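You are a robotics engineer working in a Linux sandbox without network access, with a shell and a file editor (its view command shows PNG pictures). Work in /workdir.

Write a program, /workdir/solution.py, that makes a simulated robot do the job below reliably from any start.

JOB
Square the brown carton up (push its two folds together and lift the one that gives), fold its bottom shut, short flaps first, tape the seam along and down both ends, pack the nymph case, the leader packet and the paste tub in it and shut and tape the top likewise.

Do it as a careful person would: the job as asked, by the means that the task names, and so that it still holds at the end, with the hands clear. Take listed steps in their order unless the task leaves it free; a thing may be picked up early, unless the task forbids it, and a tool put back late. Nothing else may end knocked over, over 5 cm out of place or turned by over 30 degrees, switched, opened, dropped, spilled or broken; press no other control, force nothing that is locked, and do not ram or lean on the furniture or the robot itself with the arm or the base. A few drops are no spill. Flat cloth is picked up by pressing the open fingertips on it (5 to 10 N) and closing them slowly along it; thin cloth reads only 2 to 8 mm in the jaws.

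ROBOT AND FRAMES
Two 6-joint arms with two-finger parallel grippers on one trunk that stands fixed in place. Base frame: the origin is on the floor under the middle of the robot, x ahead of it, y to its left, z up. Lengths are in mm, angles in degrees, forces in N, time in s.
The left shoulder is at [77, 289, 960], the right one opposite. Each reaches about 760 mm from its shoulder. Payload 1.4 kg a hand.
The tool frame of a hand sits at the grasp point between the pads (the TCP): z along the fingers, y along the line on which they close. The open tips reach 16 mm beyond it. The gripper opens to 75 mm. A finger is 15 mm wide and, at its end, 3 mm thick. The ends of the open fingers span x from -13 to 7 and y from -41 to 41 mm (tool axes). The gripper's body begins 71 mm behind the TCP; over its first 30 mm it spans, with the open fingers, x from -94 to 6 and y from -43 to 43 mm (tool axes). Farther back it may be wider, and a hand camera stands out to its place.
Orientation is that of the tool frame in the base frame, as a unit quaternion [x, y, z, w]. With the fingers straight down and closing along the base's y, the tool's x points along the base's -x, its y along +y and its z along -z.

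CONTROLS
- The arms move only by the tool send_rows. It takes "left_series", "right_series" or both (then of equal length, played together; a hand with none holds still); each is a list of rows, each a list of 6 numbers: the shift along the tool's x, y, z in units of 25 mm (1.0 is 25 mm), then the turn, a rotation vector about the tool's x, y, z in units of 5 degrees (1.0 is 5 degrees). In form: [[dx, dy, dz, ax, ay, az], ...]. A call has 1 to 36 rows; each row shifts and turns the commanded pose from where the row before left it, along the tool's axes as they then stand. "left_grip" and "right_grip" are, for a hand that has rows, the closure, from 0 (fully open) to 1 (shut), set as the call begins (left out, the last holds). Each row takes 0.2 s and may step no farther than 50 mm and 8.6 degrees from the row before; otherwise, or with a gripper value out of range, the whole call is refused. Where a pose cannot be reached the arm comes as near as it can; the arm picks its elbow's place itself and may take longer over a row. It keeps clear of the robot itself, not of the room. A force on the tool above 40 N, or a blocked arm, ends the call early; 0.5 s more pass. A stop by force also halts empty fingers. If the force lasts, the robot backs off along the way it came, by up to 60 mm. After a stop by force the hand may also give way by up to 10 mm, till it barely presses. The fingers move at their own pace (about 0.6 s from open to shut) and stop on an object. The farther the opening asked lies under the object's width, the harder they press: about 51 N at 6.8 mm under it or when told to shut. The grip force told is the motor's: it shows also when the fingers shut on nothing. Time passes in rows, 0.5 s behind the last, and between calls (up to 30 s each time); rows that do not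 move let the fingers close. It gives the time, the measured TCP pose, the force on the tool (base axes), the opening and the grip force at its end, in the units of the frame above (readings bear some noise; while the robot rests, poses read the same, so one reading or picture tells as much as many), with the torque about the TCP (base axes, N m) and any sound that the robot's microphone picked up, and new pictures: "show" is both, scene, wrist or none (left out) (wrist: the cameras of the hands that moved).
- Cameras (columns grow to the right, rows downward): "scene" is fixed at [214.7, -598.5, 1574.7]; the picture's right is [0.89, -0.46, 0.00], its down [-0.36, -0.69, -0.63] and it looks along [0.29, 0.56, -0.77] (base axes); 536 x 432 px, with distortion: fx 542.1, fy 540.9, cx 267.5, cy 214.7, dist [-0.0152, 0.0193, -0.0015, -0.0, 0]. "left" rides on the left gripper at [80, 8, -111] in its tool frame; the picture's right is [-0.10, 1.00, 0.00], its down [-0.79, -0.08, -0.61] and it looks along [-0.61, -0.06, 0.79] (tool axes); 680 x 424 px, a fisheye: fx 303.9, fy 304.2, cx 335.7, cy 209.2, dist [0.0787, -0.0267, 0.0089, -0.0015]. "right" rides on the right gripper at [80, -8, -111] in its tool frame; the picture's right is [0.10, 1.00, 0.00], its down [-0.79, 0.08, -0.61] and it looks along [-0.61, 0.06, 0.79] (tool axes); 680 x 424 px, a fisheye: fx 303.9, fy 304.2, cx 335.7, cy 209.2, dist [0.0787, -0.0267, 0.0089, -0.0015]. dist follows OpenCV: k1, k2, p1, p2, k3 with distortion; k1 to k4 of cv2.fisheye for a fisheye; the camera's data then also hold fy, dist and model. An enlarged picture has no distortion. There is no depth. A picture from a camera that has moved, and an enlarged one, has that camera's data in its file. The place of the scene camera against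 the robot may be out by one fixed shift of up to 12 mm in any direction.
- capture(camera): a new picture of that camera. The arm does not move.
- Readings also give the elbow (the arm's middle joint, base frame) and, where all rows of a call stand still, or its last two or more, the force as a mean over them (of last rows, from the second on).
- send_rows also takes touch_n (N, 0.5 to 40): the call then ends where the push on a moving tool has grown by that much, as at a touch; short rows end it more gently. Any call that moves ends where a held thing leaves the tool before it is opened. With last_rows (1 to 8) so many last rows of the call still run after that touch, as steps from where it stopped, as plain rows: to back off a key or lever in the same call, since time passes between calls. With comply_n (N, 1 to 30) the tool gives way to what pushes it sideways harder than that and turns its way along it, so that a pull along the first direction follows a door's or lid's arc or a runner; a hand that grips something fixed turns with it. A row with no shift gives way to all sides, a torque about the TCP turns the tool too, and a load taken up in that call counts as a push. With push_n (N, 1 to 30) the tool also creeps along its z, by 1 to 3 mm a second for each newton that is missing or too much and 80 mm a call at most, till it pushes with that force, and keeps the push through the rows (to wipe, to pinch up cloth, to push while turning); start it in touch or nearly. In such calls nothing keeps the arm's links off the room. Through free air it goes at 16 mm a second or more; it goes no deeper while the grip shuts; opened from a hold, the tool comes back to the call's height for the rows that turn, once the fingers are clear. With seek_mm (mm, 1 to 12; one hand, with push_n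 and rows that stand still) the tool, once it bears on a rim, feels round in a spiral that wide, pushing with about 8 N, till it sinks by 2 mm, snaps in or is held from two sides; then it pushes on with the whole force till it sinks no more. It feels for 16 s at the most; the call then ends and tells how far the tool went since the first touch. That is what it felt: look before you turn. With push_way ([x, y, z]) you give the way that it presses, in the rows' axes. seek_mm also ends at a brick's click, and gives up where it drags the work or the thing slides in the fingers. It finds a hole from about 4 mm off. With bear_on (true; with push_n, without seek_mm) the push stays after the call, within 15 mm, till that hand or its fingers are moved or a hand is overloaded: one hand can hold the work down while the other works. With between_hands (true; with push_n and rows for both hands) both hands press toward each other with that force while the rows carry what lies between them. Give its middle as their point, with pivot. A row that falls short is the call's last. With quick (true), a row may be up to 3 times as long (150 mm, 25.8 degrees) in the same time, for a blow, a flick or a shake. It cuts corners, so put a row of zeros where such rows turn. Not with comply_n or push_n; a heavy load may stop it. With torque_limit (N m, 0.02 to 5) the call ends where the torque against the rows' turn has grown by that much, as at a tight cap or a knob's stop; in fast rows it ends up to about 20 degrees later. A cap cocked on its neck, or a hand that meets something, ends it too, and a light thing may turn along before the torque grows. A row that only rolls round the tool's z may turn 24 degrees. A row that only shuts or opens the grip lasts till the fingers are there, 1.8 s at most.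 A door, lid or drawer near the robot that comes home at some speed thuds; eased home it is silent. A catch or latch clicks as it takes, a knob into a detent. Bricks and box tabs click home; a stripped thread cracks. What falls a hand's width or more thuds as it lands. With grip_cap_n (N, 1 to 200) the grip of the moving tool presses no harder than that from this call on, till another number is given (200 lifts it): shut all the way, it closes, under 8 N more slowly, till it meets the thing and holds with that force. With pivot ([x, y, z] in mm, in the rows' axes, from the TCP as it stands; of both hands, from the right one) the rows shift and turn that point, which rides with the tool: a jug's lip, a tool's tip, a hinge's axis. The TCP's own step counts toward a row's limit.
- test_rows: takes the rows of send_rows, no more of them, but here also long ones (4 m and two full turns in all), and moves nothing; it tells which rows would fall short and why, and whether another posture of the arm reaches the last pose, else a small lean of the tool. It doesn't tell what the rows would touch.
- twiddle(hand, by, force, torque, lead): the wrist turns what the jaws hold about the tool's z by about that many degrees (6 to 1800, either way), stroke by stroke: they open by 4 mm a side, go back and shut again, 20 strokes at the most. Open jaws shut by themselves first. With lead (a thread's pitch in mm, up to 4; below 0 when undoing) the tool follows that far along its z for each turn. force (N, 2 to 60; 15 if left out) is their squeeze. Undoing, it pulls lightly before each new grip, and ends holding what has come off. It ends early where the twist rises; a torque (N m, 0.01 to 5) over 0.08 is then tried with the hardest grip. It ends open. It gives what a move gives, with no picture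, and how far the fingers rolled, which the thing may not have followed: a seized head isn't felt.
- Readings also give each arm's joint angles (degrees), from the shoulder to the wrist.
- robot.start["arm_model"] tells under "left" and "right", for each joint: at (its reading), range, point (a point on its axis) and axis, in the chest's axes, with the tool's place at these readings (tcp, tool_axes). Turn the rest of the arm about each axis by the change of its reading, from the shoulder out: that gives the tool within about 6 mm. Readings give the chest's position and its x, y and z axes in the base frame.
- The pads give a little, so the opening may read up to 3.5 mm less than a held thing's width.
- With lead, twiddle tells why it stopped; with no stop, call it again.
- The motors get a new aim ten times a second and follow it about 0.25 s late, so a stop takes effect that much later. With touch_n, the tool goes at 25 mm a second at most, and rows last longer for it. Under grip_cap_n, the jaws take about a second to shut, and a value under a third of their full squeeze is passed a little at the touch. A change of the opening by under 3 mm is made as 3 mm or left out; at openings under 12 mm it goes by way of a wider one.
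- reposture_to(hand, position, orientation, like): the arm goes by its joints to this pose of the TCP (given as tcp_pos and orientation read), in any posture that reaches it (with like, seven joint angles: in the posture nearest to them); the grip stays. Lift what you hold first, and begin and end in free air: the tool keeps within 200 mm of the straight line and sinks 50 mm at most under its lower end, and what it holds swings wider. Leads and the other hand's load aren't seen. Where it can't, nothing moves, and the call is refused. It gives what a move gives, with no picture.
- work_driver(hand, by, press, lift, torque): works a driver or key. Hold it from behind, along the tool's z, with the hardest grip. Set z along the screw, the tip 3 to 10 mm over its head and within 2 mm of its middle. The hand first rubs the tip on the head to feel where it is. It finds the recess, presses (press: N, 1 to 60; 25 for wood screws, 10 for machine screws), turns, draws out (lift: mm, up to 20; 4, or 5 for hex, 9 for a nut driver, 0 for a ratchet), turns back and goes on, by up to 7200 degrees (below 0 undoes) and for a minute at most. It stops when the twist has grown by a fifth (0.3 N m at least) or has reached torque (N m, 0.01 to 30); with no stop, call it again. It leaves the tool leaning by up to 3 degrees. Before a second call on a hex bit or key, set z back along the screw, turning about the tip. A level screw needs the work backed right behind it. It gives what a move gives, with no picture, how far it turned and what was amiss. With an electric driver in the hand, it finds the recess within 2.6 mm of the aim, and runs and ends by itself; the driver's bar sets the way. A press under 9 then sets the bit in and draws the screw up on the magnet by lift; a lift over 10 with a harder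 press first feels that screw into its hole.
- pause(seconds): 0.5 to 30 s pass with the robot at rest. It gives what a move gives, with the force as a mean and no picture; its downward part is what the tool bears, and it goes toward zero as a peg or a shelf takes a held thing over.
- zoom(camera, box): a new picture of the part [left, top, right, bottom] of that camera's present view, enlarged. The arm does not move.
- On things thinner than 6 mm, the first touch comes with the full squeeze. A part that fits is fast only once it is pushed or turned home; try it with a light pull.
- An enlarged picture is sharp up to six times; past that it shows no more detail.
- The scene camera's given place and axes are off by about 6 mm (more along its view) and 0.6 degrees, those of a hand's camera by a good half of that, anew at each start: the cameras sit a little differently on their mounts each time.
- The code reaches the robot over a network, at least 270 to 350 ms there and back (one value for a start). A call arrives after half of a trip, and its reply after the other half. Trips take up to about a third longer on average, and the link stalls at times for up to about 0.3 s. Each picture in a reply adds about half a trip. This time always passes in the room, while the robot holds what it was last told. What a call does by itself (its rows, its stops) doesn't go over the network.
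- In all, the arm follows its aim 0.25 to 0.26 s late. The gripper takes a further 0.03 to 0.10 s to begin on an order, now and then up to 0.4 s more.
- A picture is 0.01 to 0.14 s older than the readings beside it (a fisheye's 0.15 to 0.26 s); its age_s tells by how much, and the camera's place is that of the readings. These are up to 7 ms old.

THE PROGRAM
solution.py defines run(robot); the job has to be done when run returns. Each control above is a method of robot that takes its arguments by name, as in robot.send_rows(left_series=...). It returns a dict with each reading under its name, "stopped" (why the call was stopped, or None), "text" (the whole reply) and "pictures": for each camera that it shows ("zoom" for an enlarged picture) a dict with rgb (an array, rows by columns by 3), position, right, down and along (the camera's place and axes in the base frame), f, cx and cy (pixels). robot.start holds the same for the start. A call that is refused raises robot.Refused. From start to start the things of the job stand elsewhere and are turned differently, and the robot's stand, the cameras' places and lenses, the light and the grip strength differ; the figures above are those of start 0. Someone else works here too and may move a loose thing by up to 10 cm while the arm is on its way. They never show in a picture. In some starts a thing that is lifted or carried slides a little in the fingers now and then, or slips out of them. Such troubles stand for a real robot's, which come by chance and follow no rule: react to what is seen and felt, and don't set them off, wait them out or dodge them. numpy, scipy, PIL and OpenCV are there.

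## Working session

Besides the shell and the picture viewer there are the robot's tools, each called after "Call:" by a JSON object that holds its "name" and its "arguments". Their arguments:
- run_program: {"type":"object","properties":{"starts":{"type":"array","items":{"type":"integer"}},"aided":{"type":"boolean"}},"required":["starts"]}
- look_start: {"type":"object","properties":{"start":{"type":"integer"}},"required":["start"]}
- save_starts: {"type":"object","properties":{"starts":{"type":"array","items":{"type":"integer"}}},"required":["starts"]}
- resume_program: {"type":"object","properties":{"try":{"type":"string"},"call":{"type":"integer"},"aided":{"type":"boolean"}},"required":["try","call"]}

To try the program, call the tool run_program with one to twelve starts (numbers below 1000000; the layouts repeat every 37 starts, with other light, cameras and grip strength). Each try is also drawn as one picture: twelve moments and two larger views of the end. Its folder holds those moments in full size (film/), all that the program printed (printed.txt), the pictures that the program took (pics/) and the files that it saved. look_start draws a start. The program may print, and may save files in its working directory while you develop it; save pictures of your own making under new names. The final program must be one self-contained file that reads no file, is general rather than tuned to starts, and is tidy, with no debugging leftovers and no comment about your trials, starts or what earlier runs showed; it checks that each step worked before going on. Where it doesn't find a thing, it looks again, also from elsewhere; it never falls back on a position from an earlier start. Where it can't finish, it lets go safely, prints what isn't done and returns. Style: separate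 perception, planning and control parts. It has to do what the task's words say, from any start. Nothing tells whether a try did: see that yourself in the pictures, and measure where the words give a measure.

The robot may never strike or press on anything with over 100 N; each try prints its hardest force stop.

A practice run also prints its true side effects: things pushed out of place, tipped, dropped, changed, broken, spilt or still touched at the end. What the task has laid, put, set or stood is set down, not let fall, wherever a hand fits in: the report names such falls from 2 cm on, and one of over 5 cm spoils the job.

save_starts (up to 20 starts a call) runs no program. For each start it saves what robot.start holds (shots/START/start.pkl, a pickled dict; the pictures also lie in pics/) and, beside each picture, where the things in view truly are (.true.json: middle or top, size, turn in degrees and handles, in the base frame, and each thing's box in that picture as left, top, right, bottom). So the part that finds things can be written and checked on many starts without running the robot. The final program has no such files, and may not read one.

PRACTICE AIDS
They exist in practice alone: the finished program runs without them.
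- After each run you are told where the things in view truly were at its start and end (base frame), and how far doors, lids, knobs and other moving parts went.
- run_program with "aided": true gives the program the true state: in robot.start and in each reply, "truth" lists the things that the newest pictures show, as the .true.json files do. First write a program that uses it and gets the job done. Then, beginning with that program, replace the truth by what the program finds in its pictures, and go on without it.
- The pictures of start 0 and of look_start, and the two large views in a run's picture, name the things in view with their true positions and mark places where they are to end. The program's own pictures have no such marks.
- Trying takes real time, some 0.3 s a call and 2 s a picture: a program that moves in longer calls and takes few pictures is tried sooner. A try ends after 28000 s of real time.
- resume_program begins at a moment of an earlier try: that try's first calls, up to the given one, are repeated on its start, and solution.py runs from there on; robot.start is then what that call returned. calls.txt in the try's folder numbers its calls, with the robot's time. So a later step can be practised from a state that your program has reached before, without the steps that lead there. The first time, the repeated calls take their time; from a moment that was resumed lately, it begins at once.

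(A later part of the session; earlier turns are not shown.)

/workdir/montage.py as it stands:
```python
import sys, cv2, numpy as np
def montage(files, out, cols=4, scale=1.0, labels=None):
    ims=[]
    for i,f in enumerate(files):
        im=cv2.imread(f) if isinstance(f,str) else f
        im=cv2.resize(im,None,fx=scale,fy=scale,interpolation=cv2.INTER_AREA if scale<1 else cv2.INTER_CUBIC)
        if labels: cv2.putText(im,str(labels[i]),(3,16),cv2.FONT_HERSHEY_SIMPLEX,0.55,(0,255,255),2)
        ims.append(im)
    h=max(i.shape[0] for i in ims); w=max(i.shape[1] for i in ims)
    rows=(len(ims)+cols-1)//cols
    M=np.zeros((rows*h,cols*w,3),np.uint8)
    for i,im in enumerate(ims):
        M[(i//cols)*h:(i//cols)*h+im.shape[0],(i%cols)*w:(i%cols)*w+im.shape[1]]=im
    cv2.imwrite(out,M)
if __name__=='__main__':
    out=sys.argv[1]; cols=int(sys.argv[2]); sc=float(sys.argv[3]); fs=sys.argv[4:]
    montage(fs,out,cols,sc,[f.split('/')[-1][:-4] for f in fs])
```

View /workdir/view/m1.png

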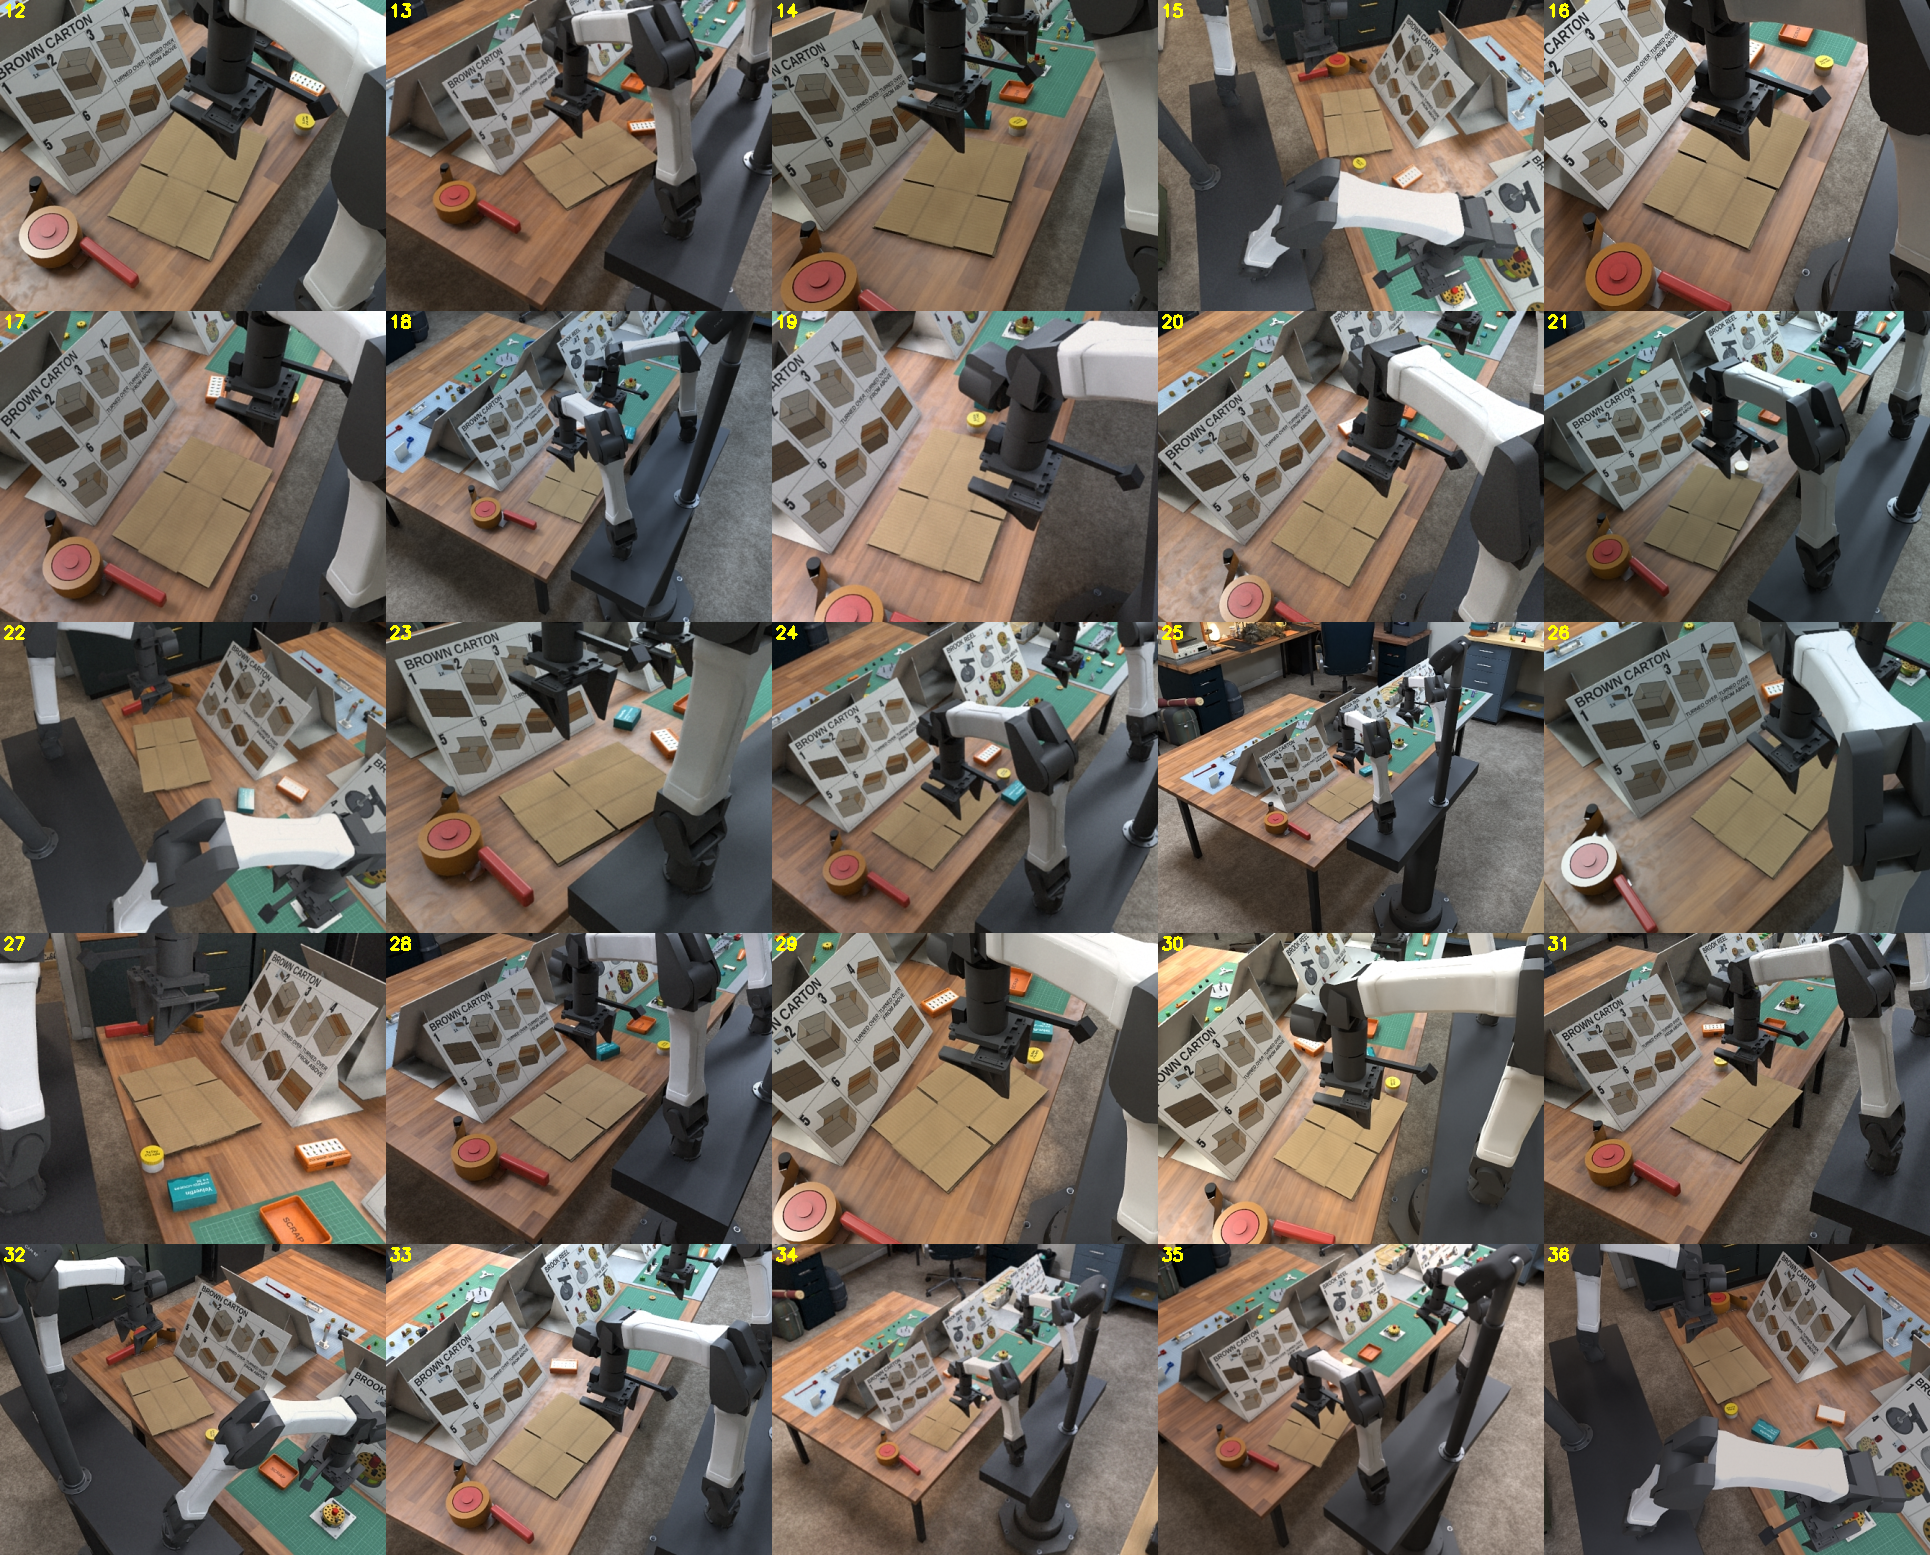

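```bash
cd /workdir; cat > solution.py <<'E'
def run(robot):
    for box in ([0,20,170,170],[110,0,280,150],[20,130,190,280],[150,70,320,220],[20,250,200,420],[60,255,130,330],[160,260,300,380],[330,160,440,270]):
        r=robot.zoom(camera='scene',box=box)
        print(r['text'])
    print(dir(robot))
E
```

```text
(no output)
```

Call:
{"name": "run_program", "arguments": {"starts": [2], "aided": true}}

```text
start 2: the program ran to its end; ended at 4 s after 8 calls; force stops 0; side effects: none; picture: runs/003_start2/film.png
truly, at the start (base frame, mm): brown carton middle [435.0, 130.0, 732.0], turned -90.0 degrees; nymph case middle [590.0, -235.0, 743.0], turned -94.0 degrees; brown carton inside top [395.0, 130.0, 803.0], turned -90.0 degrees; leader packet middle [450.0, -216.0, 744.0], turned -98.0 degrees; paste tub middle [334.0, -270.0, 746.0], turned -135.0 degrees; brown carton left bottom flap middle [358.0, 160.0, 738.0], turned to 0.0 degrees (shut 90.0, open 0.0); brown carton front bottom flap middle [354.0, 130.0, 732.0], turned to 0.0 degrees (shut 90.0, open 0.0); brown carton left wall middle [435.0, 160.0, 738.0], turned to 2.0 degrees (shut 90.0, open 0.0); spool nut middle [460.0, -605.0, 775.0], turned -90.0 degrees; scrap tray middle [460.0, -405.0, 741.0], turned -87.0 degrees; brown carton back bottom flap middle [354.0, -10.0, 741.0], turned to 0.0 degrees (shut 90.0, open 0.0); reel spool middle [460.0, -605.0, 759.0], turned -130.0 degrees; brown carton right bottom flap middle [358.0, -40.0, 734.0], turned to -0.0 degrees (shut 90.0, open 0.0); brown carton back wall middle [435.0, -10.0, 741.0], turned to 178.0 degrees (shut 90.0, open 0.0); reel frame middle [466.0, -605.0, 754.0], turned -90.0 degrees; brown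 carton left top flap middle [512.0, 160.0, 738.0], turned to 0.0 degrees (shut 90.0, open 0.0)
truly, at the end (base frame, mm): brown carton middle [435.0, 130.0, 732.0], turned -90.0 degrees; nymph case middle [590.0, -235.0, 743.0], turned -94.0 degrees; brown carton inside top [395.0, 130.0, 803.0], turned -90.0 degrees; leader packet middle [450.0, -216.0, 744.0], turned -98.0 degrees; paste tub middle [334.0, -270.0, 746.0], turned -135.0 degrees; brown carton left bottom flap middle [358.0, 160.0, 738.0], turned to 0.0 degrees (shut 90.0, open 0.0); brown carton front bottom flap middle [354.0, 130.0, 732.0], turned to 0.0 degrees (shut 90.0, open 0.0); brown carton left wall middle [435.0, 160.0, 738.0], turned to 2.0 degrees (shut 90.0, open 0.0); scrap tray middle [460.0, -405.0, 741.0], turned -87.0 degrees; spool nut middle [460.0, -605.0, 775.0], turned -90.0 degrees; brown carton back bottom flap middle [354.0, -10.0, 741.0], turned to 0.0 degrees (shut 90.0, open 0.0); reel spool middle [460.0, -605.0, 759.0], turned -130.0 degrees; brown carton right bottom flap middle [358.0, -40.0, 734.0], turned to -0.0 degrees (shut 90.0, open 0.0); brown carton back wall middle [435.0, -10.0, 741.0], turned to 178.0 degrees (shut 90.0, open 0.0); reel frame middle [466.0, -605.0, 754.0], turned -90.0 degrees; brown carton left top flap middle [512.0, 160.0, 738.0], turned to 0.0 degrees (shut 90.0, open 0.0)
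truly, parts that move: brown carton left bottom flap turns from 90 (shut) to 0 (open) degrees: 0 at the start, 0 to 0 on the way, 0 at the end; brown carton front bottom flap turns from 90 (shut) to 0 (open) degrees: 0 at the start, 0 to 0 on the way, 0 at the end; brown carton left wall turns from 90 (shut) to 0 (open) degrees: 2 at the start, 2 to 2 on the way, 2 at the end; brown carton back bottom flap turns from 90 (shut) to 0 (open) degrees: 0 at the start, 0 to 0 on the way, 0 at the end; brown carton right bottom flap turns from 90 (shut) to 0 (open) degrees: -0 at the start, -0 to -0 on the way, -0 at the end; brown carton back wall turns from 90 (shut) to 0 (open) degrees: 178 at the start, 178 to 178 on the way, 178 at the end; brown carton left top flap turns from 90 (shut) to 0 (open) degrees: 0 at the start, 0 to 0 on the way, 0 at the end
2.88 times; it has an f, cx and cy of its own
2.88 times; it has an f, cx and cy of its own
2.88 times; it has an f, cx and cy of its own
2.89 times; it has an f, cx and cy of its own
2.53 times; it has an f, cx and cy of its own
5.75 times; it has an f, cx and cy of its own
3.60 times; it has an f, cx and cy of its own
3.93 times; it has an f, cx and cy of its own
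['Refused', '__class__', '__delattr__', '__dict__', '__dir__', '__doc__', '__eq__', '__firstlineno__', '__format__', '__ge__', '__getattr__', '__getattribute__', '__getstate__', '__gt__', '__hash__', '__init__', '__init_subclass__', '__le__', '__lt__', '__module__', '__ne__', '__new__', '__reduce__', '__reduce_ex__', '__repr__', '__setattr__', '__sizeof__', '__static_attributes__', '__str__', '__subclasshook__', '__weakref__', '_answer', '_n', 'start']
```

```bash
cd /workdir; ls -R runs/003_start2; cat runs/003_start2/calls.txt; python3 montage.py view/z.png 4 1.0 runs/003_start2/pics/*zoom*.png
```

```text
runs/003_start2:
calls.txt
film
film.png
pics
printed.txt
solution.py

runs/003_start2/film:
00_0s.png
01_0s.png
02_0s.png
03_0s.png
04_0s.png
05_0s.png
06_4s.png
07_4s.png
08_4s.png
09_4s.png
10_4s.png
11_4s.png

runs/003_start2/pics:
000_left.json
000_left.png
000_right.json
000_right.png
000_scene.json
000_scene.png
001_zoom.json
001_zoom.png
002_zoom.json
002_zoom.png
003_zoom.json
003_zoom.png
004_zoom.json
004_zoom.png
005_zoom.json
005_zoom.png
006_zoom.json
006_zoom.png
007_zoom.json
007_zoom.png
008_zoom.json
008_zoom.png
1 0.2 s zoom
2 0.8 s zoom
3 1.3 s zoom
4 1.8 s zoom
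5 2.4 s zoom
6 2.9 s zoom
7 3.4 s zoom
8 4.0 s zoom
```

View /workdir/view/z.png

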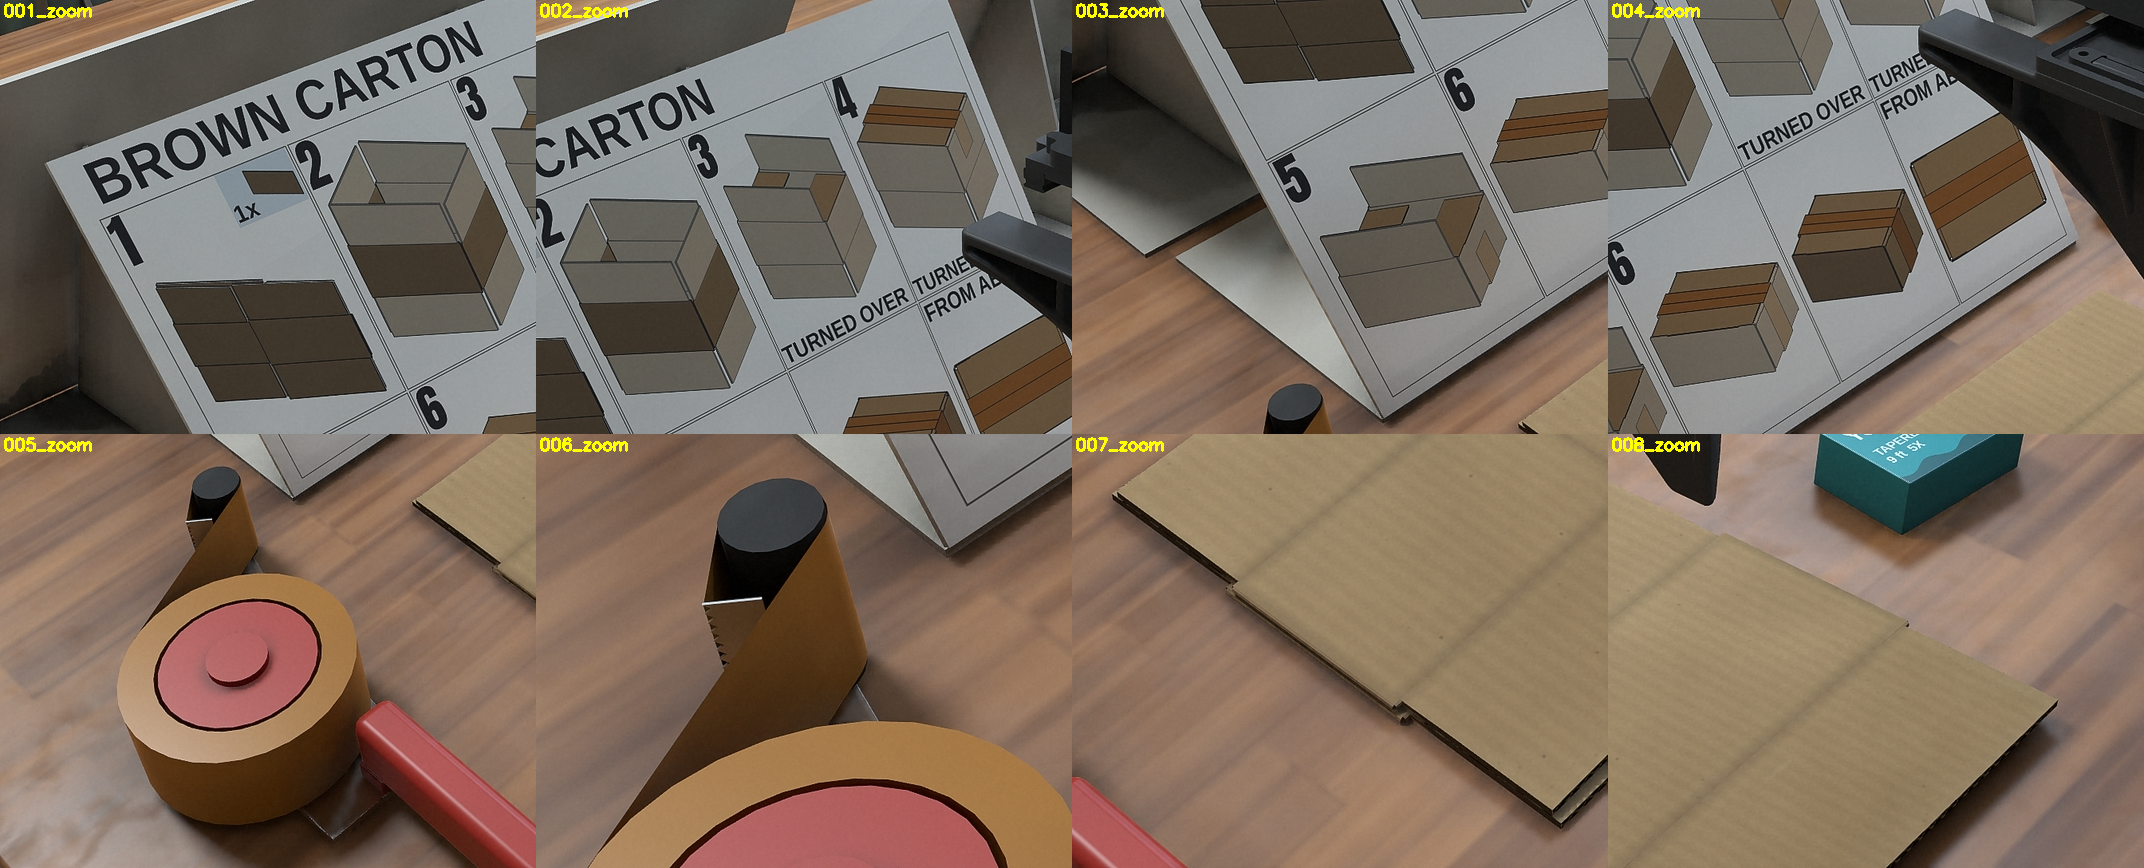

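```bash
cd /workdir; pip list 2>/dev/null | head -40; cat > kin_test.py <<'E'
import pickle, numpy as np
from scipy.spatial.transform import Rotation as Ro
np.set_printoptions(precision=2,suppress=True,linewidth=150)
def fk(m,q):
    R=np.eye(3);p=np.zeros(3); pts=[];axs=[]
    for i in range(7):
        a=np.array(m['axis'][i]);c=np.array(m['point'][i])
        pts.append(R@c+p);axs.append(R@a)
        if i==2: continue
        Ri=Ro.from_rotvec(a/np.linalg.norm(a)*np.radians(q[i]-m['at'][i])).as_matrix()
        p=p+R@(c-Ri@c);R=R@Ri
    return R@np.array(m['tcp'])+p,R@np.array(m['tool_axes']).T,np.array(pts),np.array(axs)
for st in (0,5,17):
  s=pickle.load(open(f'shots/{st}/start.pkl','rb'))
  for h in ('left','right'):
    m=s['arm_model'][h]
    p,R,pts,axs=fk(m,[0,0,0,90,0,90,0])
    print(h,p,'\n',R.T.ravel(),'\n',pts.ravel(),'\n',axs.ravel())
E
python3 kin_test.py; python3 - <<'E'
import json
for c in ('scene','left'):
  for t in json.load(open(f'/workdir/shots/17/pics/000_{c}.true.json'))['things']:
    if 'carton' in t['name'] and c=='scene': print(t)
E
```

```text
left [565.27 299.96 280.09] 
 [ 0.  0. -1. -0.  1.  0.  1.  0.  0.] 
 [ 60.   300.   -40.9   80.03 299.96   0.    80.03 299.96   0.    79.97 300.02 264.03 324.96 299.99 323.96 398.87 299.97 363.52 434.26 300.01 323.99] 
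 [ 0.  0. -1. -0.  1.  0.  0.  0.  0. -0.  1. -0. -0.  1.  0. -0. -0.  1. -1. -0. -0.]
right [ 565.23 -299.99  280.02] 
 [-0. -0. -1.  0.  1. -0.  1. -0. -0.] 
 [  60.   -300.    -40.9    79.96 -299.97   -0.     79.96 -299.97   -0.     79.99 -299.94  264.04  324.95 -299.96  323.98  398.96 -300.03  363.53
  434.25 -299.98  323.99] 
 [ 0.  0.  1.  0.  1.  0.  0.  0.  0.  0.  1.  0.  0.  1. -0. -0.  0. -1.  1. -0. -0.]
left [565.28 300.01 280.  ] 
 [-0. -0. -1. -0.  1. -0.  1.  0.  0.] 
 [ 60.   300.   -40.9   80.01 299.97  -0.    80.01 299.97  -0.    79.98 299.98 263.98 324.98 300.   323.94 398.97 300.07 363.48 434.29 300.02 323.95] 
 [ 0.  0. -1. -0.  1.  0.  0.  0.  0. -0.  1. -0. -0.  1.  0. -0. -0.  1. -1. -0. -0.]
right [ 565.33 -300.06  280.11] 
 [ 0. -0. -1. -0.  1.  0.  1.  0.  0.] 
 [  60.   -300.    -40.9    80.02 -300.02    0.     80.02 -300.02    0.     79.99 -299.98  264.02  324.96 -300.05  324.04  398.99 -300.03  363.56
  434.27 -300.05  324.05] 
 [ 0.  0.  1.  0.  1.  0.  0.  0.  0.  0.  1. -0.  0.  1. -0.  0. -0. -1.  1.  0.  0.]
left [565.26 299.97 280.03] 
 [ 0. -0. -1.  0.  1. -0.  1. -0.  0.] 
 [ 60.   300.   -40.9   79.96 300.     0.    79.96 300.     0.    80.01 300.01 263.97 324.95 299.94 324.   398.89 300.   363.54 434.25 299.98 324.03] 
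 [ 0.  0. -1.  0.  1.  0.  0.  0.  0.  0.  1. -0.  0.  1.  0. -0.  0.  1. -1.  0. -0.]
right [ 565.35 -300.01  279.99] 
 [ 0.  0. -1. -0.  1.  0.  1.  0.  0.] 
 [  60.   -300.    -40.9    80.03 -300.      0.     80.03 -300.      0.     79.96 -299.93  263.95  325.03 -299.96  323.99  399.04 -300.02  363.42
  434.33 -299.96  323.94] 
 [ 0.  0.  1. -0.  1.  0.  0.  0.  0. -0.  1.  0. -0.  1.  0.  0.  0. -1.  1.  0.  0.]
{'name': 'brown carton', 'centre': [389.0, 40.0, 732.0], 'size': [200.0, 91.0, 4.0], 'yaw': 87.0, 'tilt': 0, 'foot_top_z': [730.0, 733.0]}
{'name': 'brown carton inside', 'top': [428.0, 38.0, 803.0], 'size': [188.0, 128.0], 'yaw': 87.0}
{'name': 'brown carton left top flap', 'centre': [310.0, 14.0, 738.0], 'handles': [[283.0, 15.0, 738.0]], 'moves': 'turns', 'axis': [-0.05, -1.0, -0.03], 'pivot': [346.0, 12.0, 738.0], 'now': 0.0, 'shut_open': [90.0, 0.0], 'box': [307, 205, 380, 278]}
{'name': 'brown carton front top flap', 'centre': [308.0, 44.0, 732.0], 'handles': [[280.0, 46.0, 732.0]], 'moves': 'turns', 'axis': [0.05, 1.0, 0.0], 'pivot': [343.0, 42.0, 732.0], 'now': 0.0, 'shut_open': [90.0, 0.0], 'box': [309, 222, 381, 310]}
{'name': 'brown carton back top flap', 'centre': [315.0, 184.0, 741.0], 'handles': [[288.0, 185.0, 741.0]], 'moves': 'turns', 'axis': [-0.05, -1.0, 0.0], 'pivot': [351.0, 182.0, 741.0], 'now': 0.0, 'shut_open': [90.0, 0.0], 'box': [247, 262, 348, 385]}
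{'name': 'brown carton left wall', 'centre': [387.0, 10.0, 738.0], 'moves': 'turns', 'axis': [1.0, -0.05, 0.0], 'pivot': [391.0, 80.0, 739.0], 'now': 2.0, 'shut_open': [90.0, 0.0], 'box': [263, 187, 343, 260]}
{'name': 'brown carton right top flap', 'centre': [320.0, 214.0, 734.0], 'handles': [[293.0, 215.0, 734.0]], 'moves': 'turns', 'axis': [0.05, 1.0, 0.03], 'pivot': [356.0, 212.0, 734.0], 'now': -0.0, 'shut_open': [90.0, 0.0], 'box': [247, 362, 288, 385]}
{'name': 'brown carton back wall', 'centre': [396.0, 180.0, 741.0], 'moves': 'turns', 'axis': [1.0, -0.05, 0.0], 'pivot': [401.0, 279.0, 739.0], 'now': 178.0, 'shut_open': [90.0, 0.0], 'box': [192, 238, 309, 364]}
{'name': 'brown carton right wall', 'centre': [398.0, 210.0, 734.0], 'moves': 'turns', 'axis': [1.0, -0.05, 0.0], 'pivot': [394.0, 140.0, 733.0], 'now': 2.0, 'shut_open': [90.0, 0.0], 'box': [194, 336, 243, 363]}
{'name': 'brown carton left bottom flap', 'centre': [465.0, 6.0, 738.0], 'handles': [[493.0, 27.0, 739.0]], 'moves': 'turns', 'axis': [0.05, 1.0, 0.03], 'pivot': [429.0, 8.0, 738.0], 'now': 0.0, 'shut_open': [90.0, 0.0], 'box': [227, 174, 300, 239]}
{'name': 'brown carton front bottom flap', 'centre': [470.0, 36.0, 732.0], 'handles': [[496.0, 2.0, 732.0]], 'moves': 'turns', 'axis': [-0.05, -1.0, 0.0], 'pivot': [434.0, 38.0, 732.0], 'now': 0.0, 'shut_open': [90.0, 0.0], 'box': [226, 174, 265, 239]}
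{'name': 'brown carton back bottom flap', 'centre': [477.0, 175.0, 741.0], 'handles': [[506.0, 206.0, 741.0]], 'moves': 'turns', 'axis': [0.05, 1.0, 0.0], 'pivot': [442.0, 177.0, 741.0], 'now': 0.0, 'shut_open': [90.0, 0.0], 'box': [155, 223, 259, 332]}
```

```bash
mkdir -p /workdir/dev; cd /workdir; cat > dev/base.py <<'E'
import math
import numpy as np
import cv2
from scipy.spatial.transform import Rotation
np.set_printoptions(precision=1, suppress=True, linewidth=200)

X, Y, Z = np.eye(3)
def vec(*a): return np.array(a, float)
def unit(v):
    v = np.asarray(v, float); return v / np.linalg.norm(v)
def rot(axis, deg): return Rotation.from_rotvec(unit(axis) * math.radians(deg)).as_matrix()
def rotvec(R): return np.degrees(Rotation.from_matrix(R).as_rotvec())
def from_rotvec(v): return Rotation.from_rotvec(np.radians(v)).as_matrix()
def frame(z, x):
    z = unit(z); x = np.asarray(x, float); x = unit(x - z * (x @ z))
    return np.column_stack([x, np.cross(z, x), z])
DOWN = frame(-Z, -X)
LIMITS = np.array([[-148, 173], [-88, 118], [2, 175], [-88, 88], [2, 178], [-118, 118]], float)
SIDE = {'left': 1.0, 'right': -1.0}

def ik(hand, p, R):
    """joint angles (6) and the least margin to a limit in degrees (negative: not reachable)"""
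    s = SIDE[hand]
    w = p - 166.3 * R[:, 2] - 44.0 * R[:, 0] - vec(60, 300 * s, 960)
    az = math.atan2(w[1], w[0])
    Ra = rot(Z, math.degrees(az))
    Rl = Ra.T @ R
    z = Rl[:, 2]
    yaw = math.asin(np.clip(z[1], -1, 1))
    pitch = math.atan2(-z[2], z[0])
    if pitch < -math.pi / 2: pitch += 2 * math.pi
    r = math.hypot(w[0], w[1]) - 20 - 74 * math.cos(pitch)
    h = w[2] + 74 * math.sin(pitch)
    d = math.hypot(r, h); a, b = 264.0, math.hypot(245, 60)
    c = (a * a + b * b - d * d) / (2 * a * b)
    inner = math.acos(np.clip(c, -1, 1))
    lift = math.atan2(h, r) + math.acos(np.clip((a * a + d * d - b * b) / (2 * a * d), -1, 1))
    q2 = 90 - math.degrees(lift)
    q3 = 180 - math.degrees(inner) + math.degrees(math.atan2(60, 245))
    q4 = math.degrees(pitch) - q2 - (q3 - 90)
    R0 = rot(Y, math.degrees(pitch)) @ rot(Z, math.degrees(yaw)) @ frame(X, -Z)
    Rr = R0.T @ Rl
    roll = math.degrees(math.atan2(Rr[1, 0], Rr[0, 0]))
    q = vec(-s * math.degrees(az), q2, q3, q4, 90 + s * math.degrees(yaw), -s * roll)
    margin = min(np.min(q - LIMITS[:, 0]), np.min(LIMITS[:, 1] - q), (a + b - d) * 1.0)
    return q, margin

def fk(hand, q):
    s = SIDE[hand]
    R = rot(Z, -s * q[0]); p = vec(60, 300 * s, 960) + R @ vec(20, 0, 0); pts = [p]
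    R = R @ rot(Y, q[1]); p = p + R @ vec(0, 0, 264); pts.append(p)
    R = R @ rot(Y, q[2] - 90); p = p + R @ vec(245, 0, 60); pts.append(p)
    R = R @ rot(Y, q[3]); p = p + R @ vec(74, 0, 0); pts.append(p)
    R = R @ rot(Z, s * (q[4] - 90)) @ rot(X, -s * q[5]) @ frame(X, -Z)
    return p + R @ vec(44, 0, 166.3), R, pts
E
cat > kin_test2.py <<'E'
import sys; sys.path.insert(0,'dev')
from base import *
import pickle
for st in (0,5,17):
  s=pickle.load(open(f'shots/{st}/start.pkl','rb'))
  for h in ('left','right'):
    p=np.array(s[h+'_tcp_pos']);R=Rotation.from_quat(s[h+'_orientation']).as_matrix()
    q,m=ik(h,p,R); print(q,m,s[h+'_joint angles'], fk(h,q)[0]-p, rotvec(fk(h,q)[1].T@R))
E
python3 kin_test2.py
```

```text
[32.9 18.9 85.5 75.2 89.6 32.4] 12.754522542472472 [32.9, 18.8, 0.0, 85.5, 75.2, 89.5, 32.3] [ 0. -0.  0.] [-0. -0.  0.]
[-39.6   3.9  93.6  82.2  90.4 -39. ] 5.787130586252445 [-39.6, 4.0, 0.0, 93.6, 82.3, 90.4, -39.0] [-0.  0.  0.] [ 0. -0.  0.]
[31.2 16.  85.2 78.3 90.4 30.6] 9.695223290232803 [31.2, 16.1, 0.0, 85.2, 78.4, 90.4, 30.6] [-0.  0.  0.] [ 0. -0. -0.]
[-37.9  25.2  82.3  72.1  90.2 -37.3] 15.896370375497284 [-37.9, 25.1, 0.0, 82.3, 72.1, 90.3, -37.3] [ 0. -0.  0.] [ 0. -0.  0.]
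[42.5 14.4 81.3 83.9 89.4 42.1] 4.106364013729831 [42.6, 14.5, 0.0, 81.2, 83.9, 89.4, 42.0] [-0.  0.  0.] [ 0. -0. -0.]
[10.3  6.1 88.3 85.2 89.6  9.8] 2.8335299799567366 [10.4, 6.2, 0.0, 88.2, 85.3, 89.7, 9.9] [-0.  0. -0.] [ 0.  0. -0.]
```

```bash
cd /workdir; cat > dev/mot.py <<'E'
class Rig:
    def __init__(self, robot):
        self.robot = robot
        self.last = robot.start
        self.n = 0
        self.cmd = {h: self.pose(h) for h in SIDE}
    def pose(self, h):
        r = self.last
        return np.array(r[h + '_tcp_pos'], float), Rotation.from_quat(r[h + '_orientation']).as_matrix()
    def force(self, h): return np.array(self.last[h + '_force'], float)
    def rows(self, h, path):
        p, R = self.cmd[h]; out = []
        for q, S in path:
            out.append([float(v) for v in np.r_[R.T @ (q - p) / 25, rotvec(R.T @ S) / 5]])
            p, R = q, S
        return out
    def play(self, paths, grips=None, **kw):
        args = {h + '_series': self.rows(h, paths[h]) for h in paths}
        for h, g in (grips or {}).items(): args[h + '_grip'] = float(g)
        r = self.robot.send_rows(**args, **kw)
        self.n += 1
        self.last = r
        for h in paths: self.cmd[h] = paths[h][-1]
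        self.show(paths)
        return r
    def show(self, hands, tag=''):
        r = self.last
        for h in hands:
            p, R = self.pose(h); c, C = self.cmd[h]
            print(f"#{self.n} t={r['clock']:.0f} {tag}{h[0]} p={p} dp={p-c} dr={rotvec(R@C.T)} F={self.force(h)} w={r[h+'_gripper_width']} g={r[h+'_grip_force']}", ('STOP ' + str(r['stopped'])) if r['stopped'] else '')
    def line(self, h, p, R, step=30, turn=7, n=None):
        p0, R0 = self.cmd[h]
        w = rotvec(R0.T @ R)
        n = n or max(1, math.ceil(max(np.linalg.norm(p - p0) / step, np.linalg.norm(w) / turn)))
        return [(p0 + (p - p0) * k / n, R0 @ from_rotvec(w * k / n)) for k in range(1, n + 1)]
    def go(self, h, p, R=None, grip=None, step=30, turn=7, **kw):
        p = np.array(p, float); R = self.cmd[h][1] if R is None else R
        return self.play({h: self.line(h, p, R, step, turn)}, None if grip is None else {h: grip}, **kw)
E
cat > dev/x.py <<'E'
def run(robot):
    g=Rig(robot)
    r=g.go('left',[330,300,900],DOWN); print(r['text']); print(r.keys())
    for i in range(3):
        g.go('left',[330,200,900]); g.go('left',[330,300,900])
    g.go('left',[330,300,900])
    g.go('left',[330,300,850])
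    g.go('left',[330,300,900])
    for a in (0,45,90):
        g.go('left',[330,300,900],rot(Z,a)@DOWN)
        robot.zoom(camera='scene',box=[150,0,450,300])
    g.go('left',[330,300,900],rot(Z,-45)@DOWN)
    robot.zoom(camera='scene',box=[150,0,450,300])
    g.go('left',[330,300,900],grip=1)
    g.go('left',[330,300,900],grip=1,show='wrist')
    robot.zoom(camera='scene',box=[150,0,450,300])
    g.go('left',[330,300,900],DOWN)
    robot.zoom(camera='scene',box=[150,0,450,300])
    g.go('left',[330,300,900],rot(Z,45)@DOWN)
    robot.zoom(camera='scene',box=[150,0,450,300])
    g.go('left',[330,300,770],DOWN)
    r=g.go('left',[330,300,720],DOWN,touch_n=4,show='both'); print(r['text'])
    g.cmd['left']=g.pose('left')
    r=g.go('left',g.cmd['left'][0]); print(r['text'])
    r=g.go('left',g.cmd['left'][0]+[0,0,50]); print(r['text'])
E
cat > mk.sh <<'E'
#!/bin/bash
cd /workdir; for f in "$@"; do cat dev/$f.py; echo; done > solution.py; python3 -m py_compile solution.py
E
chmod +x mk.sh; ./mk.sh base mot x
```

```text
(no output)
```

Call:
{"name": "run_program", "arguments": {"starts": [2]}}

```text
start 2: the program ran to its end; ended at 45 s after 29 calls; force stops 0; side effects: none; picture: runs/004_start2/film.png
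truly, at the start (base frame, mm): brown carton middle [435.0, 130.0, 732.0], turned -90.0 degrees; nymph case middle [590.0, -235.0, 743.0], turned -94.0 degrees; brown carton inside top [395.0, 130.0, 803.0], turned -90.0 degrees; leader packet middle [450.0, -216.0, 744.0], turned -98.0 degrees; paste tub middle [334.0, -270.0, 746.0], turned -135.0 degrees; brown carton left bottom flap middle [358.0, 160.0, 738.0], turned to 0.0 degrees (shut 90.0, open 0.0); brown carton front bottom flap middle [354.0, 130.0, 732.0], turned to 0.0 degrees (shut 90.0, open 0.0); brown carton left wall middle [435.0, 160.0, 738.0], turned to 2.0 degrees (shut 90.0, open 0.0); spool nut middle [460.0, -605.0, 775.0], turned -90.0 degrees; scrap tray middle [460.0, -405.0, 741.0], turned -87.0 degrees; brown carton back bottom flap middle [354.0, -10.0, 741.0], turned to 0.0 degrees (shut 90.0, open 0.0); reel spool middle [460.0, -605.0, 759.0], turned -130.0 degrees; brown carton right bottom flap middle [358.0, -40.0, 734.0], turned to -0.0 degrees (shut 90.0, open 0.0); brown carton back wall middle [435.0, -10.0, 741.0], turned to 178.0 degrees (shut 90.0, open 0.0); reel frame middle [466.0, -605.0, 754.0], turned -90.0 degrees; brown carton left top flap middle [512.0, 160.0, 738.0], turned to 0.0 degrees (shut 90.0, open 0.0)
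truly, at the end (base frame, mm): brown carton middle [435.0, 130.0, 732.0], turned -90.0 degrees; nymph case middle [590.0, -235.0, 743.0], turned -94.0 degrees; brown carton inside top [395.0, 130.0, 803.0], turned -90.0 degrees; leader packet middle [450.0, -216.0, 744.0], turned -98.0 degrees; paste tub middle [334.0, -270.0, 746.0], turned -135.0 degrees; brown carton left bottom flap middle [358.0, 160.0, 738.0], turned to 0.0 degrees (shut 90.0, open 0.0); red tape gun middle [454.0, 365.0, 759.0], turned 0.0 degrees; brown carton left wall middle [435.0, 160.0, 738.0], turned to 2.0 degrees (shut 90.0, open 0.0); brown carton front bottom flap middle [354.0, 130.0, 732.0], turned to 0.0 degrees (shut 90.0, open 0.0); brown carton left top flap middle [512.0, 160.0, 738.0], turned to 0.0 degrees (shut 90.0, open 0.0); brown carton front top flap middle [516.0, 130.0, 732.0], turned to 0.0 degrees (shut 90.0, open 0.0); scrap tray middle [460.0, -405.0, 741.0], turned -87.0 degrees; brown carton back bottom flap middle [354.0, -10.0, 741.0], turned to 0.0 degrees (shut 90.0, open 0.0); reel spool middle [460.0, -605.0, 759.0], turned -130.0 degrees; brown carton back wall middle [435.0, -10.0, 741.0], turned to 178.0 degrees (shut 90.0, open 0.0); reel frame middle [466.0, -605.0, 754.0], turned -90.0 degrees
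truly, parts that move: brown carton left bottom flap turns from 90 (shut) to 0 (open) degrees: 0 at the start, 0 to 0 on the way, 0 at the end; brown carton front bottom flap turns from 90 (shut) to 0 (open) degrees: 0 at the start, 0 to 0 on the way, 0 at the end; brown carton left wall turns from 90 (shut) to 0 (open) degrees: 2 at the start, 2 to 2 on the way, 2 at the end; brown carton back bottom flap turns from 90 (shut) to 0 (open) degrees: 0 at the start, 0 to 0 on the way, 0 at the end; brown carton right bottom flap turns from 90 (shut) to 0 (open) degrees: -0 at the start, -0 to -0 on the way, -0 at the end; brown carton back wall turns from 90 (shut) to 0 (open) degrees: 178 at the start, 178 to 178 on the way, 178 at the end; brown carton left top flap turns from 90 (shut) to 0 (open) degrees: 0 at the start, 0 to 0 on the way, 0 at the end; brown carton front top flap turns from 90 (shut) to 0 (open) degrees: 0 at the start, 0 to 0 on the way, 0 at the end
t_joint angles: [0.1, 31.8, 0.0, 124.1, 24.5, 90.1, 0.6]
left_elbow: [219.0, 300.0, 1184.0]
right_tcp_pos: [257.7, -466.5, 972.6]
right_orientation: [0.004, 1.0, -0.003, -0.003]
right_force: [0.8, 0.0, 0.7]
right_moment: [-0.01, 0.02, -0.02]
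right_gripper_width: 74.9
right_grip_force: 0.0
right_joint angles: [-34.4, 4.8, 0.0, 101.4, 73.9, 90.4, -33.9]
right_elbow: [95.2, -324.1, 1223.1]
left joints allow a turn about the tool's z of: [120.0, -120.0]
chest position: [-0.1, 0.2, 960.3]
chest axes: [[1.0, 0.0, 0.0], [0.0, 1.0, 0.0], [0.0, 0.0, 1.0]]
stopped in row 2 (left hand): the force on the tool changed by as much as was asked; the commanded pose now lies on the row's line, as far along as the tool got
#21 t=44 l p=[328.3 299.5 745.5] dp=[0. 0. 0.] dr=[0. 0. 0.] F=[1.9 0.5 3.4] w=0.0 g=39.2 
clock: 43.5
left_tcp_pos: [328.3, 299.5, 745.5]
left_orientation: [-0.004, 1.0, 0.001, -0.003]
left_force: [1.9, 0.5, 3.4]
left_mean force: [2.09, 0.45, 2.06]
left_moment: [-0.03, -0.03, 0.04]
left_gripper_width: 0.0
left_grip_force: 39.2
left_joint angles: [0.1, 31.7, 0.0, 124.1, 24.5, 90.1, 0.6]
left_elbow: [218.8, 300.1, 1184.9]
right_tcp_pos: [257.7, -466.5, 972.6]
right_orientation: [0.004, 1.0, -0.003, -0.003]
right_force: [0.4, -0.6, 0.6]
right_mean force: [-0.2, 0.04, -0.03]
right_moment: [0.02, -0.03, -0.01]
right_gripper_width: 74.9
right_grip_force: 0.1
right_joint angles: [-34.4, 4.8, 0.0, 101.4, 73.9, 90.4, -33.9]
right_elbow: [95.2, -324.1, 1223.1]
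left joints allow a turn about the tool's z of: [120.0, -120.0]
chest position: [-0.1, 0.2, 960.3]
chest axes: [[1.0, 0.0, 0.0], [0.0, 1.0, 0.0], [0.0, 0.0, 1.0]]
#22 t=45 l p=[335.8 300.2 792.2] dp=[ 7.5  0.7 -3.3] dr=[-0.1 -1.4  0.1] F=[ 0.   1.  -1.2] w=0.0 g=39.0 
clock: 44.8
left_tcp_pos: [335.8, 300.2, 792.2]
left_orientation: [-0.005, 1.0, 0.0, 0.009]
left_force: [0.0, 1.0, -1.2]
left_moment: [0.01, -0.04, 0.03]
left_gripper_width: 0.0
left_grip_force: 39.0
left_joint angles: [-0.1, 24.0, 0.0, 121.5, 33.6, 90.1, 0.5]
left_elbow: [187.8, 300.1, 1201.1]
right_tcp_pos: [257.7, -466.5, 972.6]
right_orientation: [0.004, 1.0, -0.003, -0.003]
right_force: [0.8, 0.3, 0.1]
right_moment: [-0.05, 0.04, 0.0]
right_gripper_width: 74.9
right_grip_force: 0.0
right_joint angles: [-34.4, 4.8, 0.0, 101.4, 73.9, 90.4, -33.9]
right_elbow: [95.2, -324.1, 1223.1]
left joints allow a turn about the tool's z of: [120.0, -120.0]
chest position: [-0.1, 0.2, 960.3]
chest axes: [[1.0, 0.0, 0.0], [0.0, 1.0, 0.0], [0.0, 0.0, 1.0]]
```

```bash
cd /workdir; grep -v '^right\|^chest\|^left_\|^clock' runs/004_start2/printed.txt; python3 montage.py view/z.png 4 1.0 runs/004_start2/pics/*zoom*.png
```

```text
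#1 t=2 l p=[326.8 298.6 901.9] dp=[-3.2 -1.4  1.9] dr=[0.3 0.7 0.9] F=[-0.1  0.2  1.4] w=74.9 g=0.0 
left joints allow a turn about the tool's z of: [120.0, -120.0]
dict_keys(['stopped', 'text', 'clock', 'left_tcp_pos', 'left_orientation', 'left_force', 'left_moment', 'left_gripper_width', 'left_grip_force', 'left_joint angles', 'left_elbow', 'right_tcp_pos', 'right_orientation', 'right_force', 'right_moment', 'right_gripper_width', 'right_grip_force', 'right_joint angles', 'right_elbow', "left joints allow a turn about the tool's z of", 'chest position', 'chest axes', 'pictures'])
#2 t=4 l p=[328.7 200.4 900.2] dp=[-1.3  0.4  0.2] dr=[ 0.  -0.3 -1.3] F=[-2.7 -0.1 -0.1] w=74.9 g=0.0 
#3 t=6 l p=[329.1 298.4 897.9] dp=[-0.9 -1.6 -2.1] dr=[0.3 0.5 1.1] F=[ 1.8 -0.3 -0.5] w=74.9 g=0.1 
#4 t=7 l p=[331.  201.9 898.4] dp=[ 1.   1.9 -1.6] dr=[-0.1 -0.3 -1.1] F=[-1.   0.8 -0.9] w=74.9 g=0.0 
#5 t=9 l p=[331.9 300.  898.1] dp=[ 1.9  0.  -1.9] dr=[0.2 0.5 1.3] F=[1.5 0.8 0.6] w=74.9 g=0.0 
#6 t=10 l p=[329.  202.4 899.3] dp=[-1.   2.4 -0.7] dr=[-0.1 -0.3 -1. ] F=[-2.4  0.6  0. ] w=74.9 g=0.1 
#7 t=12 l p=[330.9 299.4 900.1] dp=[ 0.9 -0.6  0.1] dr=[0.2 0.1 1.1] F=[2.  0.  0.2] w=74.9 g=0.1 
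#8 t=13 l p=[330.9 300.5 900.4] dp=[0.9 0.5 0.4] dr=[0.2 0.1 0.5] F=[ 1.1  0.4 -0.4] w=74.9 g=0.1 
#9 t=14 l p=[325.8 300.9 852.9] dp=[-4.2  0.9  2.9] dr=[0.2 1.1 0.5] F=[-0.1 -0.6  0.2] w=74.9 g=0.0 
#10 t=16 l p=[332.7 300.2 896.5] dp=[ 2.7  0.2 -3.5] dr=[ 0.2 -0.8  0.5] F=[ 0.1  0.  -0.6] w=74.9 g=0.1 
#11 t=17 l p=[329.  300.4 898. ] dp=[-1.   0.4 -2. ] dr=[0.2 0.1 0.5] F=[ 0.9  0.4 -0.8] w=74.9 g=0.1 
#12 t=20 l p=[328.3 301.6 898.9] dp=[-1.7  1.6 -1.1] dr=[ 0.2  0.4 -1.6] F=[ 1.7  0.  -0.3] w=74.9 g=0.1 
#13 t=23 l p=[328.3 301.7 899. ] dp=[-1.7  1.7 -1. ] dr=[-0.   0.3 -1. ] F=[ 0.9  0.  -0.1] w=74.9 g=0.0 
#14 t=28 l p=[328.8 299.5 899.1] dp=[-1.2 -0.5 -0.9] dr=[-0.1  0.4  1.6] F=[ 1.7  0.3 -0.9] w=74.9 g=0.1 
#15 t=30 l p=[328.9 300.2 899.4] dp=[-1.1  0.2 -0.6] dr=[-0.1  0.3  0.3] F=[1.3 0.3 0.5] w=0.0 g=38.8 
#16 t=31 l p=[328.9 300.2 899.5] dp=[-1.1  0.2 -0.5] dr=[-0.1  0.3  0.3] F=[ 0.4 -0.7 -0.9] w=0.0 g=39.4 
#17 t=34 l p=[331.2 301.9 900.3] dp=[1.2 1.9 0.3] dr=[ 0.  -0.3 -1.4] F=[-1.8 -0.8  0.1] w=0.0 g=38.5 
#18 t=37 l p=[328.3 302.2 899.2] dp=[-1.7  2.2 -0.8] dr=[-0.1  0.5 -1.4] F=[2.7 0.2 0.2] w=0.0 g=38.9 
#19 t=40 l p=[325.5 299.3 770.2] dp=[-4.5 -0.7  0.2] dr=[0.  1.  1.6] F=[-1.   0.8  0.1] w=0.0 g=39.4 
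#20 t=42 l p=[328.3 299.5 745.5] dp=[-1.7 -0.5 25.5] dr=[0.1 0.3 0.5] F=[ 2.9 -0.2  2.5] w=0.0 g=39.3 STOP stopped in row 2 (left hand): the force on the tool changed by as much as was asked; the commanded pose now lies on the row's line, as far along as the tool got
left joints allow a turn about the tool's z of: [120.0, -120.0]
stopped in row 2 (left hand): the force on the tool changed by as much as was asked; the commanded pose now lies on the row's line, as far along as the tool got
#21 t=44 l p=[328.3 299.5 745.5] dp=[0. 0. 0.] dr=[0. 0. 0.] F=[1.9 0.5 3.4] w=0.0 g=39.2 
left joints allow a turn about the tool's z of: [120.0, -120.0]
#22 t=45 l p=[335.8 300.2 792.2] dp=[ 7.5  0.7 -3.3] dr=[-0.1 -1.4  0.1] F=[ 0.   1.  -1.2] w=0.0 g=39.0 
left joints allow a turn about the tool's z of: [120.0, -120.0]
```

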